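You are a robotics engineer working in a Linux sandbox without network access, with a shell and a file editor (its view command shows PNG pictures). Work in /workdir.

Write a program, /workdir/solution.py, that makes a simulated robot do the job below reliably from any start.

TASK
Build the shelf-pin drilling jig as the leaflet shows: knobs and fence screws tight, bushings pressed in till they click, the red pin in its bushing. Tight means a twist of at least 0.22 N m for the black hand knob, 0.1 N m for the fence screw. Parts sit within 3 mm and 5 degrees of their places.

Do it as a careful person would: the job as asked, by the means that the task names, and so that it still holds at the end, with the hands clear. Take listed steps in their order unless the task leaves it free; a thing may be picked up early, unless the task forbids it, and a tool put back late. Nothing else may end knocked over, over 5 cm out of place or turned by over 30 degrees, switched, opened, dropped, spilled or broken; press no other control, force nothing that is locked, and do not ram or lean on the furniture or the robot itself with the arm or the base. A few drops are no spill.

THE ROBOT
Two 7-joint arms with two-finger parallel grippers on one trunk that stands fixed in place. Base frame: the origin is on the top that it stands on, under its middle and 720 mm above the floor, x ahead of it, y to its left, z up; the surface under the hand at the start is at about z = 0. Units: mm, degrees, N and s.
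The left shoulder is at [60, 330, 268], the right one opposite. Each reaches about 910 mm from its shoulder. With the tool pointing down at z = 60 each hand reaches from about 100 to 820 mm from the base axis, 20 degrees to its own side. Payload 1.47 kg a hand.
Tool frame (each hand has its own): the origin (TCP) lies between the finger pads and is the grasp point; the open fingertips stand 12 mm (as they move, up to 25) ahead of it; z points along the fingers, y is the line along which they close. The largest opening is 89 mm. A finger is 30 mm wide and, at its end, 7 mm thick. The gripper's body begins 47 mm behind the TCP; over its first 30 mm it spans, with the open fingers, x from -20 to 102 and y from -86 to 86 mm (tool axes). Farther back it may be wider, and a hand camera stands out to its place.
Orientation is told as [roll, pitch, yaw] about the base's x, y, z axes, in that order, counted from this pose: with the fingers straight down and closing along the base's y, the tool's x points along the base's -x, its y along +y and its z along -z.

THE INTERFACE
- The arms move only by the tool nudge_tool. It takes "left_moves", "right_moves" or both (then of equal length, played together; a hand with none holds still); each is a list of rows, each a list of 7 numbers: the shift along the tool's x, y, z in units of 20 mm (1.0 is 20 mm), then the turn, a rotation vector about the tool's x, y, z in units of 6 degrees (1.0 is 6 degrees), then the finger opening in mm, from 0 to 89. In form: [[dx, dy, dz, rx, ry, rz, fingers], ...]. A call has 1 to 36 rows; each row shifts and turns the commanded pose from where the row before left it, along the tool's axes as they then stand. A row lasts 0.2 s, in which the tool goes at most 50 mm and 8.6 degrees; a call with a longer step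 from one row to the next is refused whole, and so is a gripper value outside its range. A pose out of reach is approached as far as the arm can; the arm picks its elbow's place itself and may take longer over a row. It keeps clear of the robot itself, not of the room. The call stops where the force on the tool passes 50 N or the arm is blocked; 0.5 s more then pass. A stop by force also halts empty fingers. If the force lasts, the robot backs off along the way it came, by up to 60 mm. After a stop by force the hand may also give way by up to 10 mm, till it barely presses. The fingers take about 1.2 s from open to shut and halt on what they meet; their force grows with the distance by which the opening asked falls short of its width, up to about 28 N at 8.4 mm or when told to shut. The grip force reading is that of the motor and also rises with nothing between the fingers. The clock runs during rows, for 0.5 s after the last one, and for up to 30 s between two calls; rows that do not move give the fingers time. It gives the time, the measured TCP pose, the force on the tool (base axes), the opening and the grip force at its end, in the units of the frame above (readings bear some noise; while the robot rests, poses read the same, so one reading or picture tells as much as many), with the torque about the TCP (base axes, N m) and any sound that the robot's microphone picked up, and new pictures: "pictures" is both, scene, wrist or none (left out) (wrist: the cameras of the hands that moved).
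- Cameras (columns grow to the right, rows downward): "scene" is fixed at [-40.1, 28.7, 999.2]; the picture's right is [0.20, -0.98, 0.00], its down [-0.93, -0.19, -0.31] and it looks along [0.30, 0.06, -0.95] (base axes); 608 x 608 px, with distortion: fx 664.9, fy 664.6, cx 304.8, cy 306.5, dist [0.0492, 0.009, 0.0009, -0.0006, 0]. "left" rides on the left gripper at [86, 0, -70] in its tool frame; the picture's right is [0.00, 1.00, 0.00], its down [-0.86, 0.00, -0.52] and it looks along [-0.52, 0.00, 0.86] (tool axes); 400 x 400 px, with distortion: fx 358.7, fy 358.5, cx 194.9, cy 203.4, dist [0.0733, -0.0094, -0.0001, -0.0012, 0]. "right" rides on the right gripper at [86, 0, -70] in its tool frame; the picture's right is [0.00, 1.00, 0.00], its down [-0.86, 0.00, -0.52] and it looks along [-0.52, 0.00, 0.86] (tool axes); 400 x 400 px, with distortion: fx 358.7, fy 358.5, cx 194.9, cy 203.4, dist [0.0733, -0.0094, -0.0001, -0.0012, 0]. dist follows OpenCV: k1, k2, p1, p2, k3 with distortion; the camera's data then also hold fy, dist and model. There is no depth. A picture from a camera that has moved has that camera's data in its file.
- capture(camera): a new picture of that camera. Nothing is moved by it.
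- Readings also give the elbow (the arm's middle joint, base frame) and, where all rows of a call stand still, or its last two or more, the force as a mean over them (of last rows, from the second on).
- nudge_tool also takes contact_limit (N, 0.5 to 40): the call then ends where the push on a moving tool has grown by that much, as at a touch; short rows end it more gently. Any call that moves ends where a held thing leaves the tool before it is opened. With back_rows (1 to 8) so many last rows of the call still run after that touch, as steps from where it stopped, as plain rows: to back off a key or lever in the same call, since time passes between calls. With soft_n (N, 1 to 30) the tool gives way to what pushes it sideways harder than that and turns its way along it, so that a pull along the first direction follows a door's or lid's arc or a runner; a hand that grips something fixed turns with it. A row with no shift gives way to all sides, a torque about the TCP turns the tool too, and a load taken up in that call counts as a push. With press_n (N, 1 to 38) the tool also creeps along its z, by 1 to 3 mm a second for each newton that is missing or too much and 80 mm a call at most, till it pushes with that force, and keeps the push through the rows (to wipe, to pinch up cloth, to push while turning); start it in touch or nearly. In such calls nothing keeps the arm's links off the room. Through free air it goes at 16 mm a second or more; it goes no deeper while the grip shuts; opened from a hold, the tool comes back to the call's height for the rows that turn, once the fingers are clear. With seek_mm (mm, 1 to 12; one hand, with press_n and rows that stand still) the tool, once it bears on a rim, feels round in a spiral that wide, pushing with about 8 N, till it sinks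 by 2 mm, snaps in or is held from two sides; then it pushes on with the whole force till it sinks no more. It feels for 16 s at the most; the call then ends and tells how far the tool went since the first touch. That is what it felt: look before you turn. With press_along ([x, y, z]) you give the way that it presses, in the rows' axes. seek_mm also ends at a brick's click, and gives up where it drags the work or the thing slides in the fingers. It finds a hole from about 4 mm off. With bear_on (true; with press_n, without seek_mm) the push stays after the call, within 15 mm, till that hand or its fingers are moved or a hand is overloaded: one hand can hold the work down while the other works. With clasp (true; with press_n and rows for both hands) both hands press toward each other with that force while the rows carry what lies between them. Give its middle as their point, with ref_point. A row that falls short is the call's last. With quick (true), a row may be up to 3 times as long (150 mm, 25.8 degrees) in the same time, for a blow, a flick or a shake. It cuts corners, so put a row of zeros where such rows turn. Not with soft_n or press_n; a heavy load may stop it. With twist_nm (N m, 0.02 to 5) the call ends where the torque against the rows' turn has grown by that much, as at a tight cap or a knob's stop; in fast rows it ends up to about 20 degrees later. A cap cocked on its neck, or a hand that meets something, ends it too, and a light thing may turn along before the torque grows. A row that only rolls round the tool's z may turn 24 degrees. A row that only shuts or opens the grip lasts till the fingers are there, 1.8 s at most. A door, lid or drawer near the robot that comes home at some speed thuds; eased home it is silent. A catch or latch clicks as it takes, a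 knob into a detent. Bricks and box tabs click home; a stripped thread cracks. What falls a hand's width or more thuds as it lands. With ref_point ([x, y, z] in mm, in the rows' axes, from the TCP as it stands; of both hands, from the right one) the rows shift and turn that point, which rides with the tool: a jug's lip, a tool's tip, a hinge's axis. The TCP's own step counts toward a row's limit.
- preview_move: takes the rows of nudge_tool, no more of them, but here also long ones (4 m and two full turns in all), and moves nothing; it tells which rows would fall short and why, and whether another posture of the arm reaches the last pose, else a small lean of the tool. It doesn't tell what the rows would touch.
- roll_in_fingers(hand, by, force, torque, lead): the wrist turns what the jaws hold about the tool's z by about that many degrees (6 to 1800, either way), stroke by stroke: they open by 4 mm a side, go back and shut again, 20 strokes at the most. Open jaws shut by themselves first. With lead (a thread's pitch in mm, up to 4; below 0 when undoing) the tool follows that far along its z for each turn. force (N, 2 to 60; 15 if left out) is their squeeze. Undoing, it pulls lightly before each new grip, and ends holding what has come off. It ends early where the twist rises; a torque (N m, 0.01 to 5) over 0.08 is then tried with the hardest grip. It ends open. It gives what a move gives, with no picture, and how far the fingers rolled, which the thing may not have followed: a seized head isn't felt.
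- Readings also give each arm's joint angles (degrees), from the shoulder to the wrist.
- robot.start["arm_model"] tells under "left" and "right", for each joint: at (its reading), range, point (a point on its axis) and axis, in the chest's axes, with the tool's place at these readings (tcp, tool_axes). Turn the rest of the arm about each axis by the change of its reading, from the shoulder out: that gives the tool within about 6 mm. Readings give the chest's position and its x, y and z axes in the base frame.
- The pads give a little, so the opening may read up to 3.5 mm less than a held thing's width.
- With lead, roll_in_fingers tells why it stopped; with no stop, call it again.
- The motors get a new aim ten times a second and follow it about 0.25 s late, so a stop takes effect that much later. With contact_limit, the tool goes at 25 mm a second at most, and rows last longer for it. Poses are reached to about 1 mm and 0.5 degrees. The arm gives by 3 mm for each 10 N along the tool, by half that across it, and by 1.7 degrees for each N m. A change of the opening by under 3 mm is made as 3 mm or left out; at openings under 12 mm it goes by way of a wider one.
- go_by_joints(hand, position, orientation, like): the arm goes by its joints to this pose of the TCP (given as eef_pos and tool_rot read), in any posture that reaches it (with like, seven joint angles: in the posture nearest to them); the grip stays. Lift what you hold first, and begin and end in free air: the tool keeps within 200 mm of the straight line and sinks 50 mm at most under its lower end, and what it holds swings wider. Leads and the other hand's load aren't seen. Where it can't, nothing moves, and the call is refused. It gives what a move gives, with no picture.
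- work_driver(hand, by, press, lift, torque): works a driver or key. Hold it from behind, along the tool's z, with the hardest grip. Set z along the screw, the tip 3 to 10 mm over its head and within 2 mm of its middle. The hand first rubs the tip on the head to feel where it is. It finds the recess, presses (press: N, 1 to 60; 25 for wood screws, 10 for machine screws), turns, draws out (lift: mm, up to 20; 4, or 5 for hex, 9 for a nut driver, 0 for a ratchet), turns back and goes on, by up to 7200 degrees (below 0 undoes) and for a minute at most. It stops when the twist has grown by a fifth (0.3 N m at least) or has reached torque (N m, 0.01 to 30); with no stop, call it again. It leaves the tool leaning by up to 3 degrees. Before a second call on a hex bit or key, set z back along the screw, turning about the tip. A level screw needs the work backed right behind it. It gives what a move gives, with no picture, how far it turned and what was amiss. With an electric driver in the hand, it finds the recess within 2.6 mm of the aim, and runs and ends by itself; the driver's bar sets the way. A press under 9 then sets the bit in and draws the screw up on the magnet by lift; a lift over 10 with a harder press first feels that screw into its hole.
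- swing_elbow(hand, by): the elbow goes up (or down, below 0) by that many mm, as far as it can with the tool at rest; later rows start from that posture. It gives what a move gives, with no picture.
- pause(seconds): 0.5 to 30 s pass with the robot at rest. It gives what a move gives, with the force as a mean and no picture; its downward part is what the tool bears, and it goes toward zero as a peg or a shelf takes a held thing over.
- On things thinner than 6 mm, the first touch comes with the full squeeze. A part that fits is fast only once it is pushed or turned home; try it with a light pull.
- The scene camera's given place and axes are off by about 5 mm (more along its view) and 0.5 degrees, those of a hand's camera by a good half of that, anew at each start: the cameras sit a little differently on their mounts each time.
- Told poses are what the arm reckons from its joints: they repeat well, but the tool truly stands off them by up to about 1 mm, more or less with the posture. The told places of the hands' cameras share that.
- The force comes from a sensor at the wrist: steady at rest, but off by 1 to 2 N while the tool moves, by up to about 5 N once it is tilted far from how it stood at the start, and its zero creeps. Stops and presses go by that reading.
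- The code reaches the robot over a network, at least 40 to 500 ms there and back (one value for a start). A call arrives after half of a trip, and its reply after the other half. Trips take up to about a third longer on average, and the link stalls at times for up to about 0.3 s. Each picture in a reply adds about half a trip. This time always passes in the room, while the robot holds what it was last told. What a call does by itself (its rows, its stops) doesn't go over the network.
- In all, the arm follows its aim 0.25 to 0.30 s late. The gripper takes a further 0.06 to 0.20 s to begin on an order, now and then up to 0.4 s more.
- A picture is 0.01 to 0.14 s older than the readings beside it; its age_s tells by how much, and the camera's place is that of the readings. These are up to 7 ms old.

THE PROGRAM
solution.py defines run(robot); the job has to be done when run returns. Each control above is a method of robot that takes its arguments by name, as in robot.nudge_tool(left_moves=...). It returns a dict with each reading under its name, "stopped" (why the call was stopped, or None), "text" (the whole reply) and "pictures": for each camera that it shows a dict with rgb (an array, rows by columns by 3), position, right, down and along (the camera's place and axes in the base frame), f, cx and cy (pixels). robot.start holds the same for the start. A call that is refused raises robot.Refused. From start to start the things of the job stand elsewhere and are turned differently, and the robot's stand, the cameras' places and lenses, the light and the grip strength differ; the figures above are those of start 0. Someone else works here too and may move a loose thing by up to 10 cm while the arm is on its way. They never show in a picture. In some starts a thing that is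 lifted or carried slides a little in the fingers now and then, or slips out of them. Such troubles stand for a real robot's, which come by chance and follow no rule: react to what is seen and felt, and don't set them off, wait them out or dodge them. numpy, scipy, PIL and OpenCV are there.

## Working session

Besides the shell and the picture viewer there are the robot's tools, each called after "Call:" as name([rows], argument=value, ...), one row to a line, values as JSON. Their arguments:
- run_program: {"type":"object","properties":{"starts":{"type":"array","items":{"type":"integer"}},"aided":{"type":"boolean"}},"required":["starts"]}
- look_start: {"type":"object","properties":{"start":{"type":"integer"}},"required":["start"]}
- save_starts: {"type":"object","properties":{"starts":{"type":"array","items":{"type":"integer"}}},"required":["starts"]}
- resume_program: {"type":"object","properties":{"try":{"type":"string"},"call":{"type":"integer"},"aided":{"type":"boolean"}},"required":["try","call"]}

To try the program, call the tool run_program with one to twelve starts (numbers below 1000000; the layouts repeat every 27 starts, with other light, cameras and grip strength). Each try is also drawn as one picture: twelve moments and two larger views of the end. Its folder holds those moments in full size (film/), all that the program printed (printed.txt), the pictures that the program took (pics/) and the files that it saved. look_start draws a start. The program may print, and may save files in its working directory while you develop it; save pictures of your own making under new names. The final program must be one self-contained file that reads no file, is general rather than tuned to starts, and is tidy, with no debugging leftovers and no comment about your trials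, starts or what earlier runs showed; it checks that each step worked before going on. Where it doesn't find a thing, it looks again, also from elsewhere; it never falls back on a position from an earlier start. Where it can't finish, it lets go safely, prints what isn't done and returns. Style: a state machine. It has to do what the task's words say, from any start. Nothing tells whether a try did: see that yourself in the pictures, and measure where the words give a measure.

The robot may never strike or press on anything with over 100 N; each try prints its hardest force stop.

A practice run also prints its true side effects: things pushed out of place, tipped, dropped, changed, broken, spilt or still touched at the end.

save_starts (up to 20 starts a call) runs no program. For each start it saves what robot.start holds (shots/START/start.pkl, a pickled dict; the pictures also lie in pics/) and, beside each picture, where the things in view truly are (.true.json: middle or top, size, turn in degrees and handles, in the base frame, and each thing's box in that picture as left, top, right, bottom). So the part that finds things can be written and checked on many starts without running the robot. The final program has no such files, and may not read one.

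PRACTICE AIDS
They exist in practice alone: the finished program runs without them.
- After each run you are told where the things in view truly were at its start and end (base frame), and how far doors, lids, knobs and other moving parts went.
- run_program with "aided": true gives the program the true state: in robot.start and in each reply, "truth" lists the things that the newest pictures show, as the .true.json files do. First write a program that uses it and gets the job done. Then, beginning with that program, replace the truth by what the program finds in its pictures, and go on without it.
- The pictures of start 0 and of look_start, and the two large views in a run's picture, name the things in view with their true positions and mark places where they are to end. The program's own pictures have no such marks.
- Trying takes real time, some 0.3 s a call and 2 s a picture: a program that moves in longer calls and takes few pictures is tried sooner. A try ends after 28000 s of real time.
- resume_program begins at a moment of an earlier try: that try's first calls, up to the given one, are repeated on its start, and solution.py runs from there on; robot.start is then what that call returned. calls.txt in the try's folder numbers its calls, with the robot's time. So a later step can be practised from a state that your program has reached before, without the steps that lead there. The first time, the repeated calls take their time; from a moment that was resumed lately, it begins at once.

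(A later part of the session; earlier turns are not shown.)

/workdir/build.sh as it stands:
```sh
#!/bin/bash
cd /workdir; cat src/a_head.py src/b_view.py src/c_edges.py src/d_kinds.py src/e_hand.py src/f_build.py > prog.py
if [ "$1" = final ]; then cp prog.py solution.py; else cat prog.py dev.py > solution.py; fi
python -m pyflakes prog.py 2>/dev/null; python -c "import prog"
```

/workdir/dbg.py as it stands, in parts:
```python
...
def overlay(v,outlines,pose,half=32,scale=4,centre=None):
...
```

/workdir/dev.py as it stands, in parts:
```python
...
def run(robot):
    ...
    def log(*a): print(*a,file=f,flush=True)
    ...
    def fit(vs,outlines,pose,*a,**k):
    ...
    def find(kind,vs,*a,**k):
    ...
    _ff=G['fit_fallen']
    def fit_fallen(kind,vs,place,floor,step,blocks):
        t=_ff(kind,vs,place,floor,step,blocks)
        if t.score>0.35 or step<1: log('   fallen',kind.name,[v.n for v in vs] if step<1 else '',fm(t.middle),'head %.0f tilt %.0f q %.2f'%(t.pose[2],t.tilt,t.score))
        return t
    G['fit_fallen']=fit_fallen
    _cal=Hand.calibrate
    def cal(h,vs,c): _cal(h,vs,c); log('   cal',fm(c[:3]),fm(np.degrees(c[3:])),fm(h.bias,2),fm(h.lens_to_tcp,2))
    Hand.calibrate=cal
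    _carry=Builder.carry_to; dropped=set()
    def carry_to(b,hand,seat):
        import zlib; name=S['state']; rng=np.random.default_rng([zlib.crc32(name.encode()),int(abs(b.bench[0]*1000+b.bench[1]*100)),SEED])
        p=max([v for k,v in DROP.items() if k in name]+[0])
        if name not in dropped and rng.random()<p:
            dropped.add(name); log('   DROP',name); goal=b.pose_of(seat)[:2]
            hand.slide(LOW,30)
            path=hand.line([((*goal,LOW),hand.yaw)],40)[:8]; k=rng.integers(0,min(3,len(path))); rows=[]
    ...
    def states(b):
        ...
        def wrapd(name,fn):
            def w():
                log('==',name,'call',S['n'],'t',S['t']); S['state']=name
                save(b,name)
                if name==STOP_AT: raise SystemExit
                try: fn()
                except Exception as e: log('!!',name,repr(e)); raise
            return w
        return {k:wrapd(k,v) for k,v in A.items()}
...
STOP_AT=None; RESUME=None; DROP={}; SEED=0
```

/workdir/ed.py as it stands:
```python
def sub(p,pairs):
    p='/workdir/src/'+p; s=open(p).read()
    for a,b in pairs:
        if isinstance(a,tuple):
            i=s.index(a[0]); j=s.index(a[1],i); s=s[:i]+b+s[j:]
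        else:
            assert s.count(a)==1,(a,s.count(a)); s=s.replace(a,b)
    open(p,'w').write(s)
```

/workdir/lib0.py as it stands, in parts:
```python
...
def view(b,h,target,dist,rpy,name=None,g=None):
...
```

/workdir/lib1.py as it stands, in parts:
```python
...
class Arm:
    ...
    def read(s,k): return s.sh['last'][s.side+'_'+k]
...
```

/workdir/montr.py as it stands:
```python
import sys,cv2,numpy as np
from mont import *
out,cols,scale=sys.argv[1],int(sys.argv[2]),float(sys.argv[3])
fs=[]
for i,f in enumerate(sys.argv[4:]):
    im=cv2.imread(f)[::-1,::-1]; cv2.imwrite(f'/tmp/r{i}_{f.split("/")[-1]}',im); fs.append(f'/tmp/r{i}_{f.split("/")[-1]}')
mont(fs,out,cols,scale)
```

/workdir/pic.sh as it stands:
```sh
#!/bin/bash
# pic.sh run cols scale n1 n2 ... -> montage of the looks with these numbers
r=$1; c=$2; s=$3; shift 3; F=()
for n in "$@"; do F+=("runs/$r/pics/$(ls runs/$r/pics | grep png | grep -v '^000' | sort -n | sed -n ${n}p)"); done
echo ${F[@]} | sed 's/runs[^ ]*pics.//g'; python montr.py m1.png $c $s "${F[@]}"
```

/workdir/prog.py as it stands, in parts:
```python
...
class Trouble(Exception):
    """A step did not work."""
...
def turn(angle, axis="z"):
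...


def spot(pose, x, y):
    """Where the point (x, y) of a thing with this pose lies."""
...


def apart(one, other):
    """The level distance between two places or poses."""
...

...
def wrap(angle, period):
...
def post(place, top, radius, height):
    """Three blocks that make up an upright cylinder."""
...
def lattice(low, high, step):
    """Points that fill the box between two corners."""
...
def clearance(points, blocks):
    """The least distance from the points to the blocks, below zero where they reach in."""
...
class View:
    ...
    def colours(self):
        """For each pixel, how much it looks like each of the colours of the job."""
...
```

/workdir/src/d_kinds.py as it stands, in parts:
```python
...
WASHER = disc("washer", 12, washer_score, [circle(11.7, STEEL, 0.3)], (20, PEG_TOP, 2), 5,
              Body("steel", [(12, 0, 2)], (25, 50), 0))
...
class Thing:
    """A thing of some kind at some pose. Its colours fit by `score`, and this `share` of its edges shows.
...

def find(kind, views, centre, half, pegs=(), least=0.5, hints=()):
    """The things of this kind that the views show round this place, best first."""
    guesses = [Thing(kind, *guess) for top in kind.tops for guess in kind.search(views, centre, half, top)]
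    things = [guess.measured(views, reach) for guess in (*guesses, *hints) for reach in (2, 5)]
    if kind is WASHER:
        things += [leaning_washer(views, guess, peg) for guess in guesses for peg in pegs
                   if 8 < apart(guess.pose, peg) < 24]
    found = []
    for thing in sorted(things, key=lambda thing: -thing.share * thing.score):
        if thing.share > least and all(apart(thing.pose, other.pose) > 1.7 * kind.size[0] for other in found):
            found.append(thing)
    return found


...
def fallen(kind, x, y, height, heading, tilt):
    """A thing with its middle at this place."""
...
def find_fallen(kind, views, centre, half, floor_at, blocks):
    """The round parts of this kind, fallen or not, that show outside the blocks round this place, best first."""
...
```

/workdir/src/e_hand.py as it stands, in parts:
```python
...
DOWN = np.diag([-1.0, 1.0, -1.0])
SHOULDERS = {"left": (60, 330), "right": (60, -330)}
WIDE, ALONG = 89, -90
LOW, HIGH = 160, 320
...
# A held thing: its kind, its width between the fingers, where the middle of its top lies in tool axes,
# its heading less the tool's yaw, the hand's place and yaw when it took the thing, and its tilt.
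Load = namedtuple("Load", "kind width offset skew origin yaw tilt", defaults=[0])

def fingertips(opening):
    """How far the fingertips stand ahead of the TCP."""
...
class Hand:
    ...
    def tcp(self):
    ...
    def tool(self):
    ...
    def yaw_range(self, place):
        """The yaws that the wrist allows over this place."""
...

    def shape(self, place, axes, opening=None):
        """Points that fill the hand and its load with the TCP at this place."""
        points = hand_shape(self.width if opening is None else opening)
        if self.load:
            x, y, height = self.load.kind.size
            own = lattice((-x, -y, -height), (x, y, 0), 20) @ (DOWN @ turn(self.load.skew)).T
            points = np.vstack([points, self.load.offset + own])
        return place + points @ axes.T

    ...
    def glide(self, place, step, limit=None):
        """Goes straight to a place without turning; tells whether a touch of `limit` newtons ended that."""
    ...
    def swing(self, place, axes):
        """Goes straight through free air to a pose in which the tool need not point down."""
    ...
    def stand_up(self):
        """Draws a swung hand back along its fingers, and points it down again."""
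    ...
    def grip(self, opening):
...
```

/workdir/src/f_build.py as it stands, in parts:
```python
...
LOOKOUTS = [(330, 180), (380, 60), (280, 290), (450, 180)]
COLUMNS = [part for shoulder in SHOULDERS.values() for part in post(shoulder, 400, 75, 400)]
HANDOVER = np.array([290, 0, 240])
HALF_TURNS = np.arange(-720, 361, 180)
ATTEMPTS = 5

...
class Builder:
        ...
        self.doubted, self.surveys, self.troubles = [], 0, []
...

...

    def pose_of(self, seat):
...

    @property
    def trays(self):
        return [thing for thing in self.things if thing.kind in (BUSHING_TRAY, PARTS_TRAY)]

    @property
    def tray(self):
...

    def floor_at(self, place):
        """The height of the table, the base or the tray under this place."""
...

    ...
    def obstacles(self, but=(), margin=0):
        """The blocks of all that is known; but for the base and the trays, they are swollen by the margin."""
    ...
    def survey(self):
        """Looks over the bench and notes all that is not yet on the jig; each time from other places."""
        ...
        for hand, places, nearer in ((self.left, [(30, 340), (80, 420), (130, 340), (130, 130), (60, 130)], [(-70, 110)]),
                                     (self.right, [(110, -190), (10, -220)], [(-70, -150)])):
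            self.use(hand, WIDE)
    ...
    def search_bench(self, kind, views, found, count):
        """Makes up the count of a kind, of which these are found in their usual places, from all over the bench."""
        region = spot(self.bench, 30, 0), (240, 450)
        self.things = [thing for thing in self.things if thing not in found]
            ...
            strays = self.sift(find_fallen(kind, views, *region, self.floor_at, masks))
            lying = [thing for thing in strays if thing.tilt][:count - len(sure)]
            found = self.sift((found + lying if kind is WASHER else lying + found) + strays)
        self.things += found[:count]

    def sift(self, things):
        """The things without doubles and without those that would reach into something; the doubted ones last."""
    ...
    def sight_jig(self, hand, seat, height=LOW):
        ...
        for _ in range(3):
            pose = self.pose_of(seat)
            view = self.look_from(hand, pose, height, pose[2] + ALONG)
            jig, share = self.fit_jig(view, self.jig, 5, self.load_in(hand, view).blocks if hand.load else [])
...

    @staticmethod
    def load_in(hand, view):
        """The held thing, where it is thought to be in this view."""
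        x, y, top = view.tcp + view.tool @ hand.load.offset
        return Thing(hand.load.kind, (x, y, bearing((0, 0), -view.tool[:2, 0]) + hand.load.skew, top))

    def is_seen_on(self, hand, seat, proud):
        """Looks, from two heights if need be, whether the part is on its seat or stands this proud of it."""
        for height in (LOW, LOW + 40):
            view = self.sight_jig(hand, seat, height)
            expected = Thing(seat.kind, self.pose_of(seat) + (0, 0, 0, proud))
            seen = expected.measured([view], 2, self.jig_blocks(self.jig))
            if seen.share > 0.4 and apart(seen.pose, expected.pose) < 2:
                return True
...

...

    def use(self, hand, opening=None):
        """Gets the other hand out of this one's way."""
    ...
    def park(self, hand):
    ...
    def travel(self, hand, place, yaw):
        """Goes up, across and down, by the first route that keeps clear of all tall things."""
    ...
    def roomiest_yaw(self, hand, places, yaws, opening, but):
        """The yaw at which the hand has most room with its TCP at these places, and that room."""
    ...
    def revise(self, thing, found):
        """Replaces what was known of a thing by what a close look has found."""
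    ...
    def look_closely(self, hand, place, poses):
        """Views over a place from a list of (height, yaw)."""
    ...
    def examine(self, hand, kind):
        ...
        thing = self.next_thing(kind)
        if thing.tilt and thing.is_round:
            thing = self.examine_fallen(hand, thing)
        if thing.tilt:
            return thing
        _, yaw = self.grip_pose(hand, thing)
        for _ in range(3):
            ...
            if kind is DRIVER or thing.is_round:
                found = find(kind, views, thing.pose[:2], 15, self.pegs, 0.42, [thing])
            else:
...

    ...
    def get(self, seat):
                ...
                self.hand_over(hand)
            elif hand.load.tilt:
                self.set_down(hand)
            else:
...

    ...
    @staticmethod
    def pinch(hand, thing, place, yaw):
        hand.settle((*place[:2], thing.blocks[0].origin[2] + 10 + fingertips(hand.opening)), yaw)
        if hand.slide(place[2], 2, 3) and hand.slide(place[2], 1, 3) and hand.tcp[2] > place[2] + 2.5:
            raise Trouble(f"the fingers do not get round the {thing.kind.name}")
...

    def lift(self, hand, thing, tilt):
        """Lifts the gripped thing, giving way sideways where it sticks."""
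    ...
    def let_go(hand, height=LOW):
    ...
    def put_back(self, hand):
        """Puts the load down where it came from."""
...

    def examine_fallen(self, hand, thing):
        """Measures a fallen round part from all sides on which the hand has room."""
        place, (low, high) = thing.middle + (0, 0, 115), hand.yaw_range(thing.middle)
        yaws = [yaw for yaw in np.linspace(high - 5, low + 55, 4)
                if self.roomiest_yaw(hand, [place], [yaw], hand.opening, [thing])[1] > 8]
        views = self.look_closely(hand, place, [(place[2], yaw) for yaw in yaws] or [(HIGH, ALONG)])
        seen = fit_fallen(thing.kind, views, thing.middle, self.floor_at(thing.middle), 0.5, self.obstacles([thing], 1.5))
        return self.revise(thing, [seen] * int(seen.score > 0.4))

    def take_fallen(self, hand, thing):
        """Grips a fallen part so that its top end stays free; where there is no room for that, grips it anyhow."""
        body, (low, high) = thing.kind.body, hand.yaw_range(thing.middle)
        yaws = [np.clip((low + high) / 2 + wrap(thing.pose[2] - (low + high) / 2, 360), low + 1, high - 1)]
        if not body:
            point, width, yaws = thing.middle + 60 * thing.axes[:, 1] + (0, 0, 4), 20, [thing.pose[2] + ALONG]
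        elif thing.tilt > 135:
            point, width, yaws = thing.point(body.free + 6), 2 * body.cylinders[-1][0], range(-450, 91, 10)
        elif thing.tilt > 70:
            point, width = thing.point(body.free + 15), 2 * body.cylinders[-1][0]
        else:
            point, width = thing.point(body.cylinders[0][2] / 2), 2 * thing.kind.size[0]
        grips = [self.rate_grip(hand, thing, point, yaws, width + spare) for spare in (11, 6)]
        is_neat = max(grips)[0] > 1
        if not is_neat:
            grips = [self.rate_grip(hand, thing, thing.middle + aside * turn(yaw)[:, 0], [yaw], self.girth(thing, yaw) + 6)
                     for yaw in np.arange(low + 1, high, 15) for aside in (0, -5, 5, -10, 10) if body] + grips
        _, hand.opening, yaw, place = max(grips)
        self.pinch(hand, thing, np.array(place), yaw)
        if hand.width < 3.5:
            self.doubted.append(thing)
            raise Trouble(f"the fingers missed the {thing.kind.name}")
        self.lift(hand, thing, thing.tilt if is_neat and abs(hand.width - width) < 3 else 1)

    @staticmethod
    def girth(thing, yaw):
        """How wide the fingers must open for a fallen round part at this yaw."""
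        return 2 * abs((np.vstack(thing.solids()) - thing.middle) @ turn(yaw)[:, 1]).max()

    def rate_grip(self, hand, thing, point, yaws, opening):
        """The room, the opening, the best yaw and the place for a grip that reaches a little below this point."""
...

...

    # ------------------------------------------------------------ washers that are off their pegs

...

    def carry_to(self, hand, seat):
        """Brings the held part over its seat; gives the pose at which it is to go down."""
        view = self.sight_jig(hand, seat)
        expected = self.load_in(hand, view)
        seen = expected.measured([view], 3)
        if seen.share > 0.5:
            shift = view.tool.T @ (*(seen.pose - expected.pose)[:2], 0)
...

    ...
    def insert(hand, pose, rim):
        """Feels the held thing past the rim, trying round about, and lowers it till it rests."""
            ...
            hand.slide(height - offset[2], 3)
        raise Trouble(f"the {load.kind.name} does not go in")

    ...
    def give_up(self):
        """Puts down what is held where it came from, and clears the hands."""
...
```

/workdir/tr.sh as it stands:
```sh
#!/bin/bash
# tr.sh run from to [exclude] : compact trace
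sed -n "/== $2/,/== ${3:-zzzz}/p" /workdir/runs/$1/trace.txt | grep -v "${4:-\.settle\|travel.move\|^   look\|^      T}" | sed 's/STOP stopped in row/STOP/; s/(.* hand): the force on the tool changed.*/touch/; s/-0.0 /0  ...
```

View /workdir/start0/pics/000_scene.png

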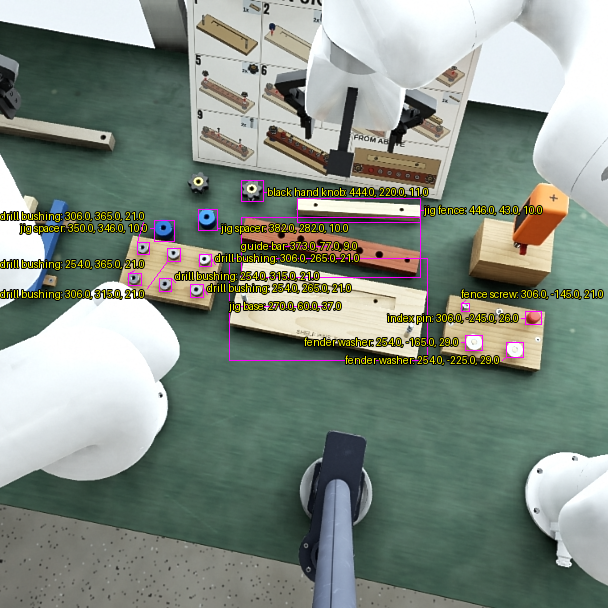

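```bash
cd /workdir && python - <<'EOF'
from ed import sub
sub('e_hand.py',[
('''# its heading less the tool's yaw, the hand's place and yaw when it took the thing, and its tilt.
Load = namedtuple("Load", "kind width offset skew origin yaw tilt", defaults=[0])''',
'''# its heading less the tool's yaw, the hand's place and yaw when it took the thing, its tilt (AWRY
# if that is not known), and how often it has failed to go into its seat.
Load = namedtuple("Load", "kind width offset skew origin yaw tilt failures", defaults=[0, 0])
AWRY = 1'''),
('''    def shape(self''','''    def allowed_yaw(self, place, yaw):
        """The yaw over this place that comes nearest to the given one."""
        low, high = self.yaw_range(place)
        return np.clip((low + high) / 2 + wrap(yaw - (low + high) / 2, 360), low + 1, high - 1)

    def shape(self'''),
])
sub('d_kinds.py',[
("pegs=(), least=0.5, hints=()):","pegs=(), least=0.5, hints=(), tops=()):"),
("for top in kind.tops for guess in kind.search","for top in tops or kind.tops for guess in kind.search"),
])
sub('f_build.py',[
('''COLUMNS = [part for shoulder in SHOULDERS.values() for part in post(shoulder, 400, 75, 400)]
HANDOVER = np.array([290, 0, 240])
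''','''COLUMNS = post(SHOULDERS["left"], 400, 75, 400) + post(SHOULDERS["right"], 400, 75, 400) + post((0, 0), 400, 55, 400)
'''),
("ATTEMPTS = 5","ATTEMPTS = 7"),
(('''    @property
    def free_spot''',"    def floor_at"),""),
("[(110, -190), (10, -220)], [(-70, -150)])","[(110, -190), (10, -220)], [(60, -440), (-70, -150)])"),
("region = spot(self.bench, 30, 0), (240, 450)","region = spot(self.bench, 30, -30), (240, 500)"),
('''            lying = [thing for thing in strays if thing.tilt][:count - len(sure)]
            found = self.sift((found + lying if kind is WASHER else lying + found) + strays)
''','''            found = self.sift(found + strays if kind is WASHER else strays[:count - len(sure)] + sure + strays + found)
'''),
('''        if thing.tilt and thing.is_round:
            thing = self.examine_fallen(hand, thing)
        if thing.tilt:
            return thing
''','''        if thing.is_round and (thing.tilt or self.troubles and kind is not WASHER):
            thing = self.examine_fallen(hand, thing)
        if thing.tilt:
            return thing
'''),
("found = find(kind, views, thing.pose[:2], 15, self.pegs, 0.42, [thing])","found = find(kind, views, thing.pose[:2], 15, self.pegs, 0.42, [thing], [top] * (top not in kind.tops))"),
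("            elif hand.load.tilt:\n","            elif hand.load.tilt or hand.load.failures > 1:\n"),
('''    def pinch(hand, thing, place, yaw):
''','''    def pinch(hand, thing, place, yaw):
        slack = 9 if thing.tilt else 2.5
'''),
("hand.tcp[2] > place[2] + 2.5:","hand.tcp[2] > place[2] + slack:"),
(("    def examine_fallen","    @staticmethod\n    def girth"),'''    def examine_fallen(self, hand, thing):
        """Measures a round part that may have fallen, from all sides on which the hand has room."""
        kind, place, (low, high) = thing.kind, thing.middle + (0, 0, 115), hand.yaw_range(thing.middle)
        yaws = [yaw for yaw in np.linspace(high - 5, low + 55, 4)
                if self.roomiest_yaw(hand, [place], [yaw], hand.opening, [thing])[1] > 8]
        views = self.look_closely(hand, place, [(place[2], yaw) for yaw in yaws] or [(HIGH, ALONG)])
        tops, masks = {*kind.tops, self.floor_at(place) + kind.size[2]}, self.obstacles([thing], 1.5)
        found = find(kind, views, place[:2], 15, self.pegs, 0.6, tops=tops)
        if not found:
            found = [fit_fallen(kind, views, seen.middle, self.floor_at(seen.middle), 0.5, masks)
                     for seen in find_fallen(kind, views, place[:2], 30, self.floor_at, masks)[:1]]
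        return self.revise(thing, found)

    def take_fallen(self, hand, thing):
        """Grips a fallen part so that it can be turned upright; where there is no room for that, grips it anyhow."""
        body, heading = thing.kind.body, thing.pose[2]
        if not body:
            point, width, yaws = thing.middle + 60 * thing.axes[:, 1] + (0, 0, 4), 20, [heading + ALONG]
        elif thing.tilt > 135:
            point, width, yaws = thing.point(body.free + 6), 2 * body.cylinders[-1][0], range(-450, 91, 10)
        elif thing.tilt > 70:
            point, width, yaws = thing.point(body.free + 15), 2 * body.cylinders[-1][0], [hand.allowed_yaw(thing.middle, heading)]
        else:
            point, width, yaws = thing.point(6), 2 * thing.kind.size[0], [hand.allowed_yaw(thing.middle, heading + 180)]
        grips = [self.rate_grip(hand, thing, point, yaws, width + spare) for spare in (11, 6)]
        is_neat = max(grips)[0] > 1
        if not is_neat and body:
            for angle in range(0, 360, 30):
                yaw = hand.allowed_yaw(thing.middle, heading + angle)
                grips += [self.rate_grip(hand, thing, thing.middle + aside * turn(yaw)[:, 0], [yaw],
                                         self.girth(thing, yaw) + 6, 0.5 * (angle % 90 > 0)) for aside in range(-12, 13, 3)]
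        _, hand.opening, yaw, place = max(grips)
        self.pinch(hand, thing, np.array(place), yaw)
        if hand.width < 3.5:
            self.doubted.append(thing)
            raise Trouble(f"the fingers missed the {thing.kind.name}")
        self.lift(hand, thing, thing.tilt if is_neat and abs(hand.width - width) < 3 else AWRY)

'''),
(("    def rate_grip","    # ------------------------------------------------------------ washers"),'''    def rate_grip(self, hand, thing, point, yaws, opening, handicap=0):
        """The merit, the opening, the best yaw and the place of a grip that reaches a little below this point."""
        floor, tips = self.floor_at(thing.middle), fingertips(opening)
        place = np.array([*point[:2], max(point[2] - 6, floor + 3.5) + tips])
        yaw, room = self.roomiest_yaw(hand, [place], yaws, opening, [thing])
        merit = min(room, 3.4) - apart(point, thing.middle) / 200 - handicap
        return merit, opening, yaw, (*place[:2], max(point[2] - 6, floor - 0.5) + tips)

    def present(self, hand, middle, yaw, axes):
        """Brings the middle of the load to a place, with the tool swung from this yaw to these axes."""
        place = middle - axes @ (hand.load.offset + (0, 0, hand.load.kind.size[2] / 2))
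        self.use(hand)
        self.travel(hand, place + (0, 0, 30), yaw)
        hand.swing(hand.aim, axes)
        hand.swing(place, axes)

    def set_down(self, hand):
        """Puts a part down in front of the base, swung towards upright if its tilt is known, to be taken anew."""
        load, sign = hand.load, 1 if hand is self.left else -1
        if not load.kind.body:
            self.put_back(hand)
            return self.survey()
        place = max(lattice((120, 100 * sign, 30), (160, 120 * sign, 40), 15),
                    key=lambda place: clearance((place * (1, 1, 0))[None], self.obstacles()))
        lean = min(load.tilt, 40) * (load.tilt > AWRY)
        yaw = 90 * sign - 180 if lean else hand.allowed_yaw(place, ALONG - load.skew)
        self.present(hand, np.array([*place[:2], 45]), yaw, turn(yaw) @ DOWN @ turn(lean, "y"))
        hand.slide(hand.aim[2] - 47, 1.5, 2.5)
        self.let_go(hand)
        self.things.insert(0, fallen(load.kind, *place[:2], load.kind.size[2] / 2, 0, AWRY))

    def hand_over(self, giver):
        """One hand holds a fallen part out sideways, and the other takes it by its top."""
        taker, sign, yaw = (self.right, -1, 0) if giver is self.left else (self.left, 1, -360)
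        load, kind, lean = giver.load, giver.load.kind, min(giver.load.tilt, 90)
        width, height = 2 * kind.size[0], kind.size[2]
        ahead = fingertips(width) - (min(kind.bite, kind.body.free - 2) if kind.body else kind.bite)
        held = -180 - 90 * sign if kind.body else -180
        self.present(giver, np.array([*spot(self.bench, 10, -50), 300]), held, turn(sign * lean, "x") @ turn(held) @ DOWN)
        axes = turn(sign * (lean - load.tilt), "x") @ DOWN
        top = giver.tcp + giver.tool @ (load.offset + (0, 0, height / 2)) - axes[:, 2] * height / 2
        taker.opening = width + 11
        self.travel(taker, top - (ahead + 60) * axes[:, 2], yaw)
        taker.swing(taker.aim, axes)
        taker.swing(top - (ahead + 18) * axes[:, 2], axes)
        taker.glide(top - ahead * axes[:, 2], 1.5, 4)
        taker.grip(0)
        if abs(taker.width - width) > 2.5:
            taker.grip(width + 11)
            taker.swing(taker.aim - 60 * axes[:, 2], axes)
            giver.load = load._replace(tilt=AWRY)
            raise Trouble(f"the {kind.name} does not go from hand to hand")
        offset = np.array([0, 0, (top - taker.tcp) @ axes[:, 2]])
        origin = load.origin + turn(load.yaw) @ DOWN @ load.offset
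        taker.load = Load(kind, width, offset, load.skew, np.array([*origin[:2], height + offset[2]]), load.yaw)
        self.let_go(giver)
        self.park(giver)
        taker.stand_up()
        if not kind.body:
            self.put_back(taker)
            self.things.insert(0, Thing(kind, (*origin[:2], load.yaw + load.skew, height)))

'''),
(('''        expected = self.load_in(hand, view)
        seen =''',"        pose = self.pose_of(seat)\n        if seat.mark"),'''        expected = self.load_in(hand, view)
        self.sight_load(hand, view, expected)
'''),
('''    def carry_to(self''','''    @staticmethod
    def sight_load(hand, view, expected):
        """Notes how the load has shifted; one view cannot tell along from down, so down is taken till its height is felt."""
        load, is_felt = hand.load, hand.load.failures > 0
        free = (1, is_felt, not expected.is_round, not is_felt)
        pose, share = max((fit([view], load.kind.outlines, expected.pose - (0, 0, 0, slide * free[3]), 3, free=free)
                           for slide in (0, 4, 8)), key=itemgetter(1))
        if share > 0.65:
            x, y, z = view.tool.T @ (pose - expected.pose)[[0, 1, 3]]
            hand.load = load._replace(offset=load.offset + (x * (abs(x) > 1.8), y, z * (z > 1.8)),
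                                      skew=load.skew + pose[2] - expected.pose[2])

    def carry_to(self'''),
('''        raise Trouble(f"the {load.kind.name} does not go in")''','''        hand.load = load._replace(offset=load.offset + (0, 0, np.clip(top - rim, -4, 8)), failures=load.failures + 1)
        raise Trouble(f"the {load.kind.name} does not go in")'''),
])
s=open('dev.py').read().replace("Hand.calibrate=cal","Hand.calibrate=cal"); open('dev.py','w').write(s)
EOF
./build.sh; grep -n "def \|^[A-Z]" kin.py | head -20
```

```text
5:def model(start,side):
7:def fk(M,c,q):
13:def ik(M,c,p,yaw,q0,fix={}):
14:    def f(q):
```

```bash
cd /workdir && python - <<'EOF'
from ed import sub
sub('f_build.py',[
(("        place = max(lattice((120","        lean = min(load.tilt, 40)"),"        place = np.array([np.clip(self.jig[0] - 105, 110, 140), 95 * sign, 45])\n"),
("self.present(hand, np.array([*place[:2], 45]), yaw,","self.present(hand, place, yaw,"),
])
s=open('dev.py').read()
s=s.replace("""                if name==STOP_AT: raise SystemExit
""","""                if name==STOP_AT: raise SystemExit
                if any(k in name for k in SKIP): return
                if DROP and len(b.troubles)>=5: log('!! GIVEUP',name); b.give_up(); return
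""").replace("SEED=0","SEED=0; SKIP=()")
open('dev.py','w').write(s)
EOF
cat > drop.txt <<'EOF'
DROP={'spacer':1,'knob':1,'bushing':0.6,'pin':1,'fence':1,'screw':1}; SKIP=('washer','tighten','drive')
EOF
./build.sh; cat drop.txt >> solution.py
cat > rec.sh <<'EOF'
#!/bin/bash
# rec.sh run : summary of the recoveries
grep "^==\|^!!\|DROP\|   fallen .*\[[0-9, ]*\] \[\|hand_over.grip\|set_down.slide\|Traceback\|Error" /workdir/runs/$1/trace.txt | sed 's/ call \([0-9]*\) t.*/ c\1/; s/Trouble//; s/\] \[[-0-9. ]*\] F.* w / w /; s/J\[.*//' | awk '/^==/{if($2$3$4$5!=last)printf "\n%s", $0; else printf " |%s", $NF; last=$2$3$4$5; sub(/c[0-9]+$/,"",last); next}{printf " ;%s",$0}' | cut -c1-${W:-700}
EOF
chmod +x rec.sh
```

```text
(no output)
```

Call:
run_program(starts=[139,146], aided=true)

```text
start 139: the program ran to its end; ended at 334 s after 133 calls; force stops 0; side effects: sj spacer1 is still touched; picture: runs/037_start139/film.png
truly, at the start (base frame, mm): jig base middle [220.0, 10.0, 37.0], turned -90.0 degrees; guide bar middle [332.0, -21.0, 9.0], turned -95.0 degrees; jig fence middle [397.0, 8.0, 10.0], turned -86.0 degrees; jig spacer middle [308.0, 206.0, 10.0], turned -101.0 degrees; fender washer middle [204.0, -215.0, 29.0], turned -90.0 degrees; jig spacer middle [309.0, 282.0, 10.0], turned -89.0 degrees; fender washer middle [204.0, -274.0, 29.0], turned -89.0 degrees; index pin middle [256.0, -295.0, 26.0], turned -90.0 degrees; drill bushing middle [204.0, 315.0, 21.0], turned -90.0 degrees; drill bushing middle [204.0, 265.0, 21.0], turned -90.0 degrees; drill bushing middle [204.0, 215.0, 21.0], turned -90.0 degrees; drill bushing middle [256.0, 315.0, 21.0], turned -90.0 degrees; drill bushing middle [256.0, 265.0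, 21.0], turned -90.0 degrees; drill bushing middle [256.0, 215.0, 21.0], turned -90.0 degrees; black hand knob middle [406.0, 203.0, 11.0], turned -104.0 degrees; fence screw middle [256.0, -195.0, 21.0], turned -90.0 degrees
truly, at the end (base frame, mm): jig base middle [220.0, 10.0, 37.0], turned -90.0 degrees; guide bar middle [333.0, -22.0, 9.0], turned -95.0 degrees; jig fence middle [397.0, 8.0, 10.0], turned -86.0 degrees; jig spacer middle [308.0, 206.0, 10.0], turned -101.0 degrees; fender washer middle [204.0, -215.0, 29.0], turned -90.0 degrees; jig spacer middle [226.0, -45.0, 326.0], turned 75.0 degrees; fender washer middle [204.0, -274.0, 29.0], turned -89.0 degrees; index pin middle [256.0, -295.0, 26.0], turned -90.0 degrees; drill bushing middle [204.0, 315.0, 21.0], turned -90.0 degrees; drill bushing middle [204.0, 265.0, 21.0], turned -90.0 degrees; drill bushing middle [204.0, 215.0, 21.0], turned -90.0 degrees; drill bushing middle [256.0, 315.0, 21.0], turned -90.0 degrees; drill bushing middle [256.0, 265.0, 21.0], turned -90.0 degrees; drill bushing middle [256.0, 215.0, 21.0], turned -90.0 degrees; black hand knob middle [406.0, 203.0, 11.0], turned -104.0 degrees; fence screw middle [256.0, -195.0, 21.0], turned -90.0 degrees
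fit spacer 1: the spacer has slipped from the fingers
fit spacer 1: the right hand did not get to its place
recover: the right hand did not get to its place
recover: the right hand did not get to its place
recover: the right hand did not get to its place
recover: the right hand did not get to its place
recover: the right hand did not get to its place
give up: the right hand did not get to its place
Not done: "fit spacer 1" and all that follows it.
calls 133 t 334.1 cpu 64

start 146: the program ran to its end; ended at 3801 s after 1510 calls; force stops 0; side effects: none; picture: runs/037_start146/film.png
truly, at the start (base frame, mm): jig base middle [270.0, 60.0, 37.0], turned -90.0 degrees; guide bar middle [384.0, 47.0, 9.0], turned -91.0 degrees; jig fence middle [440.0, 77.0, 10.0], turned -92.0 degrees; jig spacer middle [365.0, 276.0, 10.0], turned -98.0 degrees; fender washer middle [254.0, -165.0, 29.0], turned -90.0 degrees; jig spacer middle [376.0, 334.0, 10.0], turned -87.0 degrees; fender washer middle [254.0, -225.0, 29.0], turned -90.0 degrees; index pin middle [306.0, -245.0, 26.0], turned -90.0 degrees; drill bushing middle [254.0, 365.0, 21.0], turned -90.0 degrees; drill bushing middle [254.0, 315.0, 21.0], turned -90.0 degrees; drill bushing middle [254.0, 265.0, 21.0], turned -90.0 degrees; drill bushing middle [306.0, 365.0, 21.0], turned -90.0 degrees; drill bushing middle [306.0, 315.0, 21.0], turned -90.0 degrees; drill bushing middle [306.0, 265.0, 21.0], turned -90.0 degrees; black hand knob middle [424.0, 230.0, 11.0], turned -106.0 degrees; fence screw middle [306.0, -145.0, 21.0], turned -90.0 degrees
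truly, at the end (base frame, mm): jig base middle [272.0, 66.0, 37.0], turned -92.0 degrees; guide bar middle [250.0, 67.0, 47.0], turned -92.0 degrees; jig fence middle [297.0, 65.0, 24.0], turned -92.0 degrees; fender washer middle [254.0, -165.0, 29.0], turned -90.0 degrees; fender washer middle [254.0, -225.0, 29.0], turned -90.0 degrees; index pin middle [253.0, 147.0, 59.0], turned 36.0 degrees; drill bushing middle [249.0, 51.0, 53.0], turned -92.0 degrees; drill bushing middle [247.0, -13.0, 53.0], turned -159.0 degrees; drill bushing middle [248.0, 19.0, 53.0], turned -92.0 degrees; drill bushing middle [250.0, 83.0, 53.0], turned -91.0 degrees; drill bushing middle [252.0, 147.0, 53.0], turned -115.0 degrees; drill bushing middle [251.0, 115.0, 53.0], turned -93.0 degrees; black hand knob middle [246.0, -58.0, 76.0], turned 12.0 degrees; fence screw middle [306.0, -145.0, 21.0], turned -90.0 degrees; black hand knob middle [313.0, 417.0, 16.0], turned 156.0 degrees; fence screw middle [299.0, 135.0, 27.0], turned 73.0 degrees
fit spacer 1: the spacer has slipped from the fingers
fit spacer 2: the spacer has slipped from the fingers
start knob 1: the knob has slipped from the fingers
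start knob 1: the knob is not where it was
start knob 1: the knob is not where it was
start knob 2: the knob is not where it was
start knob 2: the knob is not where it was
start knob 2: the knob is not where it was
start knob 2: the knob is not where it was
start knob 2: the knob is not where it was
press in bushing 1: the bushing has slipped from the fingers
press in bushing 5: the bushing has slipped from the fingers
press in bushing 5: the bushing is not where it was
press in bushing 6: the bushing is not where it was
fit pin 1: the pin has slipped from the fingers
fit fence 1: the fence has slipped from the fingers
set screw 1: the screw has slipped from the fingers
set screw 1: the screw is not where it was
set screw 1: the screw is not where it was
set screw 1: the screw is not where it was
set screw 2: the screw is not where it was
set screw 2: the screw is not where it was
set screw 2: the screw is not where it was
set screw 2: the screw is not where it was
set screw 2: the screw is not where it was
The jig is built.
calls 1510 t 3801.1 cpu 2444
```

```bash
cd /workdir; W=600 ./rec.sh 037_start146; echo; F='\.settle\|^   look\|insert\|   fit\|T drill\|T fender\|T index\|T fence\|T guide\|T jig fence\|T jig base\|T black\|   find [bwpdgfk]\|find screw'; W=160 ./tr.sh 037_start139 "fit spacer 1" "zzz" "$F" | tail -42 | head -32
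```

```text
== clear the hands c0
== find the jig c3
== calibrate the left hand c5
== calibrate the right hand c20
== survey the bench c36
== fit spacer 1 c52 ;   DROP fit spacer 1 ;!! fit spacer 1 ('the spacer has slipped from the fingers')
== fit spacer 1 c92 ;   fallen spacer [34, 35, 36, 37] [375.8 333.0 10.0] head 60 tilt 0 q 0.89
== fit spacer 2 c126 ;   DROP fit spacer 2 ;!! fit spacer 2 ('the spacer has slipped from the fingers')
== fit spacer 2 c165 ;   fallen spacer [55, 56, 57, 58] [376.4 204.8 14.0] head 118 tilt 90 q 0.90 ;#186 435 l set_down.slide [140.2 86.8 31.9 w 27.6  ;   fallen spacer [59, 60, 61, 62] [139.4 94.1 14.0] head 90 tilt 90 q 0.88 ;#209 490 r hand_over.grip [277.4 14.1 326.6 w 27.2 
== fit guide bar 1 c256
== fit washer 1 c279
== fit washer 2 c279
== start knob 1 c279 ;   DROP start knob 1 ;!! start knob 1 ('the knob has slipped from the fingers')
== start knob 1 c313 ;   fallen knob [83, 84, 85, 86] [313.5 418.1 11.3] head 20 tilt 0 q 0.60 ;!! start knob 1 ('the knob is not where it was')
== start knob 1 c352 ;   fallen knob [100, 101, 102, 103] [313.2 418.0 11.3] head 160 tilt 0 q 0.59 ;!! start knob 1 ('the knob is not where it was')
== start knob 1 c392
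== start knob 2 c424 ;!! start knob 2 ('the knob is not where it was')
== start knob 2 c456 ;   fallen knob [138, 139, 140, 141] [313.5 418.2 11.3] head 140 tilt 0 q 0.59 ;!! start knob 2 ('the knob is not where it was')
== start knob 2 c495 ;   fallen knob [155, 156, 157, 158] [313.4 418.0 11.2] head 40 tilt 0 q 0.60 ;!! start knob 2 ('the knob is not where it was')
== start knob 2 c534 ;   fallen knob [172, 173, 174, 175] [313.3 418.3 11.3] head 160 tilt 0 q 0.60 ;!! start knob 2 ('the knob is not where it was')
== start knob 2 c573 ;   fallen knob [189, 190, 191, 192] [313.5 417.9 11.2] head 40 tilt 0 q 0.60 ;!! start knob 2 ('the knob is not where it was')
== start knob 2 c614 ;!! GIVEUP start knob 2
== tighten knob 1 c615
== tighten knob 2 c615
== press in bushing 1 c615 ;   DROP press in bushing 1 ;!! press in bushing 1 ('the bushing has slipped from the fingers') |c651 ;   fallen bushing [219, 220, 221, 222] [317.3 216.1 8.3] head 162 tilt 80 q 0.54 ;#670 1618 l set_down.slide [130.7 89.5 27.5 w 28.0  ;   fallen bushing [223, 224, 225, 226] [140.0 95.6 8.3] head 271 tilt 80 q 0.51 ;#699 1688 r hand_over.grip [275.9 13.8 330.9 w 16.4 
== press in bushing 2 c719
== press in bushing 3 c742
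== press in bushing 4 c763
== press in bushing 5 c792 ;   DROP press in bushing 5 ;!! press in bushing 5 ('the bushing has slipped from the fingers') |c831 ;   fallen bushing [250, 251, 252, 253] [294.5 280.2 32.3] head 216 tilt 80 q 0.63 ;#850 2015 l set_down.slide [140.2 95.0 28.1 w 25.6  ;!! press in bushing 5 ('the bushing is not where it was') |c890
== press in bushing 6 c924 ;!! press in bushing 6 ('the bushing is not where it was') |c954 ;   fallen bushing [289, 290, 291, 292] [138.5 95.1 8.3] head 269 tilt 80 q 0.56 ;#976 2331 r hand_over.grip [276.4 14.0 330.9 w 16.4 
== fit pin 1 c996 ;   DROP fit pin 1 ;!! fit pin 1 ('the pin has slipped from the fingers')
== fit pin 1 c1035 ;   fallen pin [307, 308, 309, 310] [261.5 -105.4 23.5] head 60 tilt 180 q 0.64 ;#1056 2540 l hand_over.grip [275.9 49.6 300.3 w 17.6 
== fit fence 1 c1078 ;   DROP fit fence 1 ;!! fit fence 1 ('the fence has slipped from the fingers')
== fit fence 1 c1114
== set screw 1 c1140 ;   DROP set screw 1 ;!! set screw 1 ('the screw has slipped from the fingers')
== set screw 1 c1176 ;!! set screw 1 ('the screw is not where it was')
== set screw 1 c1211 ;!! set screw 1 ('the screw is not where it was')
== set screw 1 c1246 ;!! set screw 1 ('the screw is not where it was')
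== set screw 1 c1281 ;   fallen screw [390, 391, 392, 393] [206.5 -93.4 4.8] head 182 tilt 84 q 0.59 ;#1300 3209 r set_down.slide [141.1 -105.2 25.0 w 10.4  ;   fallen screw [394, 395, 396] [140.7 -94.1 4.8] head 269 tilt 84 q 0.60 ;#1325 3280 l hand_over.grip [275.8 13.8 334.5 w 10.4 
== set screw 2 c1347 ;!! set screw 2 ('the screw is not where it was')
== set screw 2 c1378 ;!! set screw 2 ('the screw is not where it was')
== set screw 2 c1404 ;!! set screw 2 ('the screw is not where it was')
== set screw 2 c1439 ;!! set screw 2 ('the screw is not where it was')
== set screw 2 c1474 ;!! set screw 2 ('the screw is not where it was')
== set screw 2 c1509 ;!! GIVEUP set screw 2
== take the driver c1510
== drive screw 1 c1510
== drive screw 2 c1510
== put the driver back c1510
== withdraw c1510

   fallen spacer  [298.7 470.0 14.9] head 270 tilt 81 q 0.48
== fit spacer 1 call 92 t 208.4
#93 244 r travel.move [295.4 -133.1 129.4] y22.9 w 38.3 J[27 13 8]  
#95 248 r travel.move [295.3 -133.4 128.9] y-68.3 w 38.3 J[9 32 19]  
#97 252 r travel.move [295.3 -133.5 128.1] y-159.2 w 38.3 J[-11 52 35]  
   find spacer [34, 35, 36]
   fallen spacer  [294.4 -133.8 14.0] head 69 tilt 90 q 0.78
   fallen spacer [34, 35, 36] [293.9 -133.4 14.0] head -4 tilt 90 q 0.89
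#99 255 r settle.move [288.6 -132.6 62.5] y176.4 w 33.6 J[-20 68 42]  
#103 261 r pinch.slide [288.1 -131.6 41.9] y176.5 w 33.6 J[-25 74 42]  STOP 12 touch
#104 264 r pinch.slide [289.1 -132.1 32.5] y176.5 w 33.6 J[-29 78 40]  
#105 265 r pinch.grip [289.1 -132.1 32.5] y176.5 w 27.3 J[-29 78 40]  
#106 267 r lift.slide [288.7 -132.3 58.0] y176.5 w 27.3 J[-20 68 42]  
#107 272 r travel.move [114.8 -88.8 92.9] y92.7 w 27.3 J[20 65 59]  
#108 273 r present.swing [114.7 -88.1 92.7] y92.7 w 27.3 J[20 65 59]  
#109 275 r present.swing [115.4 -88.9 63.7] y92.9 w 26.7 J[34 54 45]  
#110 280 r set_down.slide [115.5 -88.4 32.4] y92.9 w 26.7 J[38 50 38]  STOP 23 touch
#111 282 r let_go.grip [115.5 -88.3 32.4] y92.9 w 36.5 J[38 50 38]  
#112 283 r let_go.slide [115.4 -88.4 52.9] y92.9 w 36.5 J[40 47 38]  
#113 284 r let_go.slide [115.1 -88.9 159.6] y92.9 w 36.5 J[42 35 29]  
#114 292 r travel.move [250.8 10.9 159.2] y-30.3 w 39.1 J[43 18 4]  
#115 296 r travel.move [115.7 -94.8 124.8] y60.0 w 39.1 J[76 1 1]  
      T jig spacer [116.0, -93.0, 14.0] 3.0 90
#117 305 r travel.move [115.6 -94.3 124.6] y-122.2 w 39.1 J[64 15 12]  
#119 309 r travel.move [115.6 -94.5 125.4] y146.8 w 39.1 J[44 36 31]  
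   find spacer [37, 38, 39]
   fallen spacer  [114.7 -94.4 14.0] head 96 tilt 90 q 0.79
   fallen spacer [37, 38, 39] [115.0 -94.1 14.0] head 93 tilt 90 q 0.82
#121 312 r settle.move [116.8 -109.4 62.5] y92.9 w 39.1 J[46 40 36]  
#122 316 r pinch.slide [117.0 -109.4 31.3] y93.0 w 39.1 J[49 38 33]  
#123 317 r pinch.grip [117.0 -109.4 31.3] y93.0 w 26.7 J[49 38 33]  
#124 319 r lift.slide [116.7 -109.1 56.9] y93.0 w 26.7 J[51 34 30]  
```

```bash
cd /workdir && grep "^#12[4-9]\|^#13[0-1]" runs/037_start139/trace.txt | cut -c1-150; python - <<'EOF'
import re
L=open('runs/037_start146/trace.txt').read().split('\n')
def show(a,b,pat):
    i=[k for k,l in enumerate(L) if l.startswith('== '+a)][0]; j=[k for k,l in enumerate(L) if l.startswith('== '+b)][0]
    for l in L[i:j]:
        if re.search(pat,l): print(l[:190])
    print()
show('start knob 1 call 279','start knob 1 call 352','knob')
show('press in bushing 5 call 831','press in bushing 6 call 954','bushing')
show('set screw 1 call 1140','set screw 1 call 1246','screw')
EOF
./pic.sh 037_start146 4 0.6 83 84 85 86
```

```text
#124 319 r lift.slide [116.7 -109.1 56.9] [0.1 0.0 93.0] F[0.7 0.4 -0.6] Tz0.00 w 26.7 J[51 34 30]  
#125 323 r travel.move [225.9 -62.5 314.3] [-0.4 0.0 90.1] F[0.4 -0.4 -0.3] Tz0.01 w 26.7 J[39 14 8]  
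#126 328 r present.swing [226.1 -63.3 314.2] [0.2 -78.3 89.8] F[2.1 -1.1 2.7] Tz0.32 w 26.7 J[6 8 88]  
#127 329 r present.swing [226.1 -63.2 314.4] [0.0 -78.3 90.0] F[2.0 -0.9 2.7] Tz0.30 w 26.7 J[6 8 88]  
#128 330 r stand_up.swing [226.2 -64.1 314.3] [0.1 -78.3 90.0] F[2.4 -1.0 3.2] Tz0.36 w 26.7 J[6 7 88]  
#129 330 r stand_up.swing [225.6 -65.5 314.1] [0.2 -78.3 89.9] F[2.1 -0.9 3.1] Tz0.31 w 26.7 J[6 7 88]  
#130 331 r stand_up.swing [225.6 -65.5 314.2] [0.1 -78.3 89.9] F[2.4 -0.9 3.1] Tz0.36 w 26.7 J[6 7 88]  
#131 332 r stand_up.swing [225.6 -65.5 314.2] [0.1 -78.3 89.9] F[2.2 -0.9 3.2] Tz0.32 w 26.7 J[6 7 88]  
== start knob 1 call 279 t 603.1
   find knob [70, 71] [425.6 398.1 0.0 22.5] 1.00*0.92
   DROP start knob 1
!! start knob 1 Trouble('the knob has slipped from the fingers')
   find knob [73, 74, 75, 76, 77] [424.7 228.9 0.0 22.5] 0.95*0.62
   find knob [73, 74, 75, 76, 77, 78, 79, 80, 81, 82] [424.7 228.9 0.0 22.5] 0.96*0.62
   fallen knob  [312.5 417.1 11.2] head 100 tilt 0 q 0.56
== start knob 1 call 313 t 661.1
   find knob [83, 84, 85, 86]
   fallen knob  [313.5 418.1 11.3] head 160 tilt 0 q 0.59
   fallen knob [83, 84, 85, 86] [313.5 418.1 11.3] head 20 tilt 0 q 0.60
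   find knob [87, 88]
!! start knob 1 Trouble('the knob is not where it was')
   find knob [90, 91, 92, 93, 94] [424.8 229.4 0.0 22.5] 0.91*0.65
   find knob [90, 91, 92, 93, 94, 95, 96, 97, 98, 99] [424.8 229.3 0.0 22.5] 0.90*0.65
   fallen knob  [311.1 414.9 14.4] head 53 tilt 53 q 0.53

== press in bushing 5 call 831 t 1929.0
   find bushing [250, 251, 252, 253]
   fallen bushing  [294.7 280.2 32.3] head 216 tilt 80 q 0.60
   fallen bushing [250, 251, 252, 253] [294.5 280.2 32.3] head 216 tilt 80 q 0.63
      T drill bushing [139.0, 96.0, 8.0] -4.0 80
   find bushing [254, 255, 256, 257]
   fallen bushing  [138.4 95.3 8.3] head 272 tilt 80 q 0.42
!! press in bushing 5 Trouble('the bushing is not where it was')
   find bushing [259, 260, 261, 262, 263] [306.2 264.8 0.0 33.0] 0.96*1.00 [487.0 481.7 0.0 33.0] 0.59*0.46
   find bushing [259, 260, 261, 262, 263, 264, 265, 266, 267, 268] [306.3 264.7 0.0 33.0] 0.94*1.00 [487.0 481.7 0.0 33.0] 0.59*0.47
   fallen bushing  [490.9 508.3 12.5] head 100 tilt 0 q 0.38
   fallen bushing  [139.6 93.8 8.3] head 271 tilt 80 q 0.40
== press in bushing 5 call 890 t 2095.3
   find bushing [269, 270, 271, 272] [305.7 264.3 0.0 33.0] 0.76*1.00
   find bushing [273, 274] [305.9 264.6 0.0 33.0] 0.94*1.00
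      T drill bushing [248.0, 106.0, 129.0] -90.0 1
== press in bushing 6 call 924 t 2193.8
      T drill bushing [249.0, 107.0, 53.0] -90.0 0
   find bushing [276, 277]
!! press in bushing 6 Trouble('the bushing is not where it was')
   find bushing [279, 280, 281, 282, 283] [488.1 480.9 0.0 33.0] 0.50*0.56 [151.2 109.7 0.0 33.0] 0.63*0.43
   find bushing [279, 280, 281, 282, 283, 284, 285, 286, 287, 288] [488.1 480.9 0.0 33.0] 0.50*0.57
   fallen bushing  [490.2 475.4 8.3] head 360 tilt 80 q 0.45
   fallen bushing  [139.6 93.1 8.3] head 272 tilt 80 q 0.37

== set screw 1 call 1140 t 2754.2
   find screw [332, 333] [304.7 -195.1 0.0 38.0] 0.95*0.88
   DROP set screw 1
!! set screw 1 Trouble('the screw has slipped from the fingers')
   find screw [341, 342] [304.5 -144.7 0.0 38.0] 0.86*0.84 [202.4 -90.2 0.0 38.0] 0.73*0.69 [253.3 -228.7 0.0 38.0] 0.59*0.44 [252.3 -154.1 0.0 38.0] 0.43*0.47
   find screw [335, 336, 337, 338, 339, 340, 341, 342, 343, 344] [506.3 81.2 0.0 38.0] 0.91*0.55 [304.9 -144.3 0.0 38.0] 0.57*0.70 [336.5 509.2 0.0 38.0] 0.60*0.52 [245.8 507.6 0.0 38.0] 0.6
== set screw 1 call 1176 t 2822.7
   find screw [345, 346, 347, 348]
!! set screw 1 Trouble('the screw is not where it was')
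   find screw [356, 357] [304.5 -144.4 0.0 38.0] 0.95*0.87 [205.6 -90.0 0.0 38.0] 0.45*0.56 [253.4 -169.6 0.0 38.0] 0.55*0.46 [248.8 -225.7 0.0 38.0] 0.50*0.43
   find screw [350, 351, 352, 353, 354, 355, 356, 357, 358, 359] [487.8 481.1 0.0 38.0] 0.80*0.66 [506.6 81.6 0.0 38.0] 0.82*0.51 [304.3 -143.8 0.0 38.0] 0.58*0.70 [310.0 413.0 0.0 38.0] 0.4
   fallen screw  [490.1 485.1 4.8] head 272 tilt 84 q 0.48
   fallen screw  [207.9 -93.2 4.8] head 183 tilt 84 q 0.37
== set screw 1 call 1211 t 2923.9
   find screw [360, 361, 362, 363]
!! set screw 1 Trouble('the screw is not where it was')
   find screw [371, 372] [304.0 -144.9 0.0 38.0] 0.91*0.85 [253.1 -170.4 0.0 38.0] 0.57*0.49 [254.7 -229.2 0.0 38.0] 0.52*0.46
   find screw [365, 366, 367, 368, 369, 370, 371, 372, 373, 374] [489.7 480.3 0.0 38.0] 0.70*0.66 [304.1 -144.4 0.0 38.0] 0.62*0.72 [505.8 81.2 0.0 38.0] 0.83*0.51 [246.2 502.5 0.0 38.0] 0.6
   fallen screw  [209.1 -93.2 4.8] head 186 tilt 84 q 0.41
   fallen screw  [307.0 -146.3 21.0] head 0 tilt 0 q 0.41

358_left.png 360_left.png 362_left.png 364_left.png
```

View /workdir/m1.png

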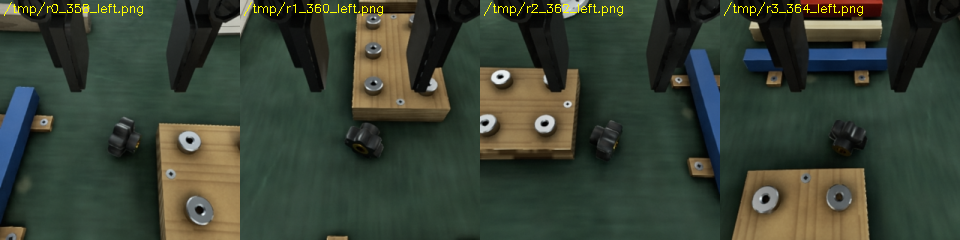

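```bash
cd /workdir && cat > t32.py <<'EOF'
import cv2,numpy as np,t12,dbg,sys
from prog import *
rows=[]
for run,ns,c,col in (('037_start146',(254,255,256),(139,96,8),'steel'),('037_start146',(345,346,347),(206.5,-93.4,4),'steel'),('037_start146',(83,84,85),(313,417,16),'dark or brass')):
    row=[]; c=np.array(c,float)
    for n in ns:
        v=t12.load(run,n); d=np.linalg.norm(v.eye-c); half=int(26*359/d); sc=80/half
        a=dbg.overlay(v,[],(*c[:2],0,c[2]),half,sc); a=((a/255)**0.7*255).astype(np.uint8)
        keep=v.picture; v.picture=dict(keep,rgb=(np.dstack([v.colours[col],v.colours[col],v.colours['not table']]).clip(0,1)*255).astype(np.uint8))
        b=dbg.overlay(v,[],(*c[:2],0,c[2]),half,sc); v.picture=keep
        row+=[cv2.resize(a,(160,160)),cv2.resize(b,(160,160))]
    rows.append(np.hstack(row))
cv2.imwrite('m1.png',np.vstack(rows)[...,::-1])
EOF
python t32.py
```

```text
(no output)
```

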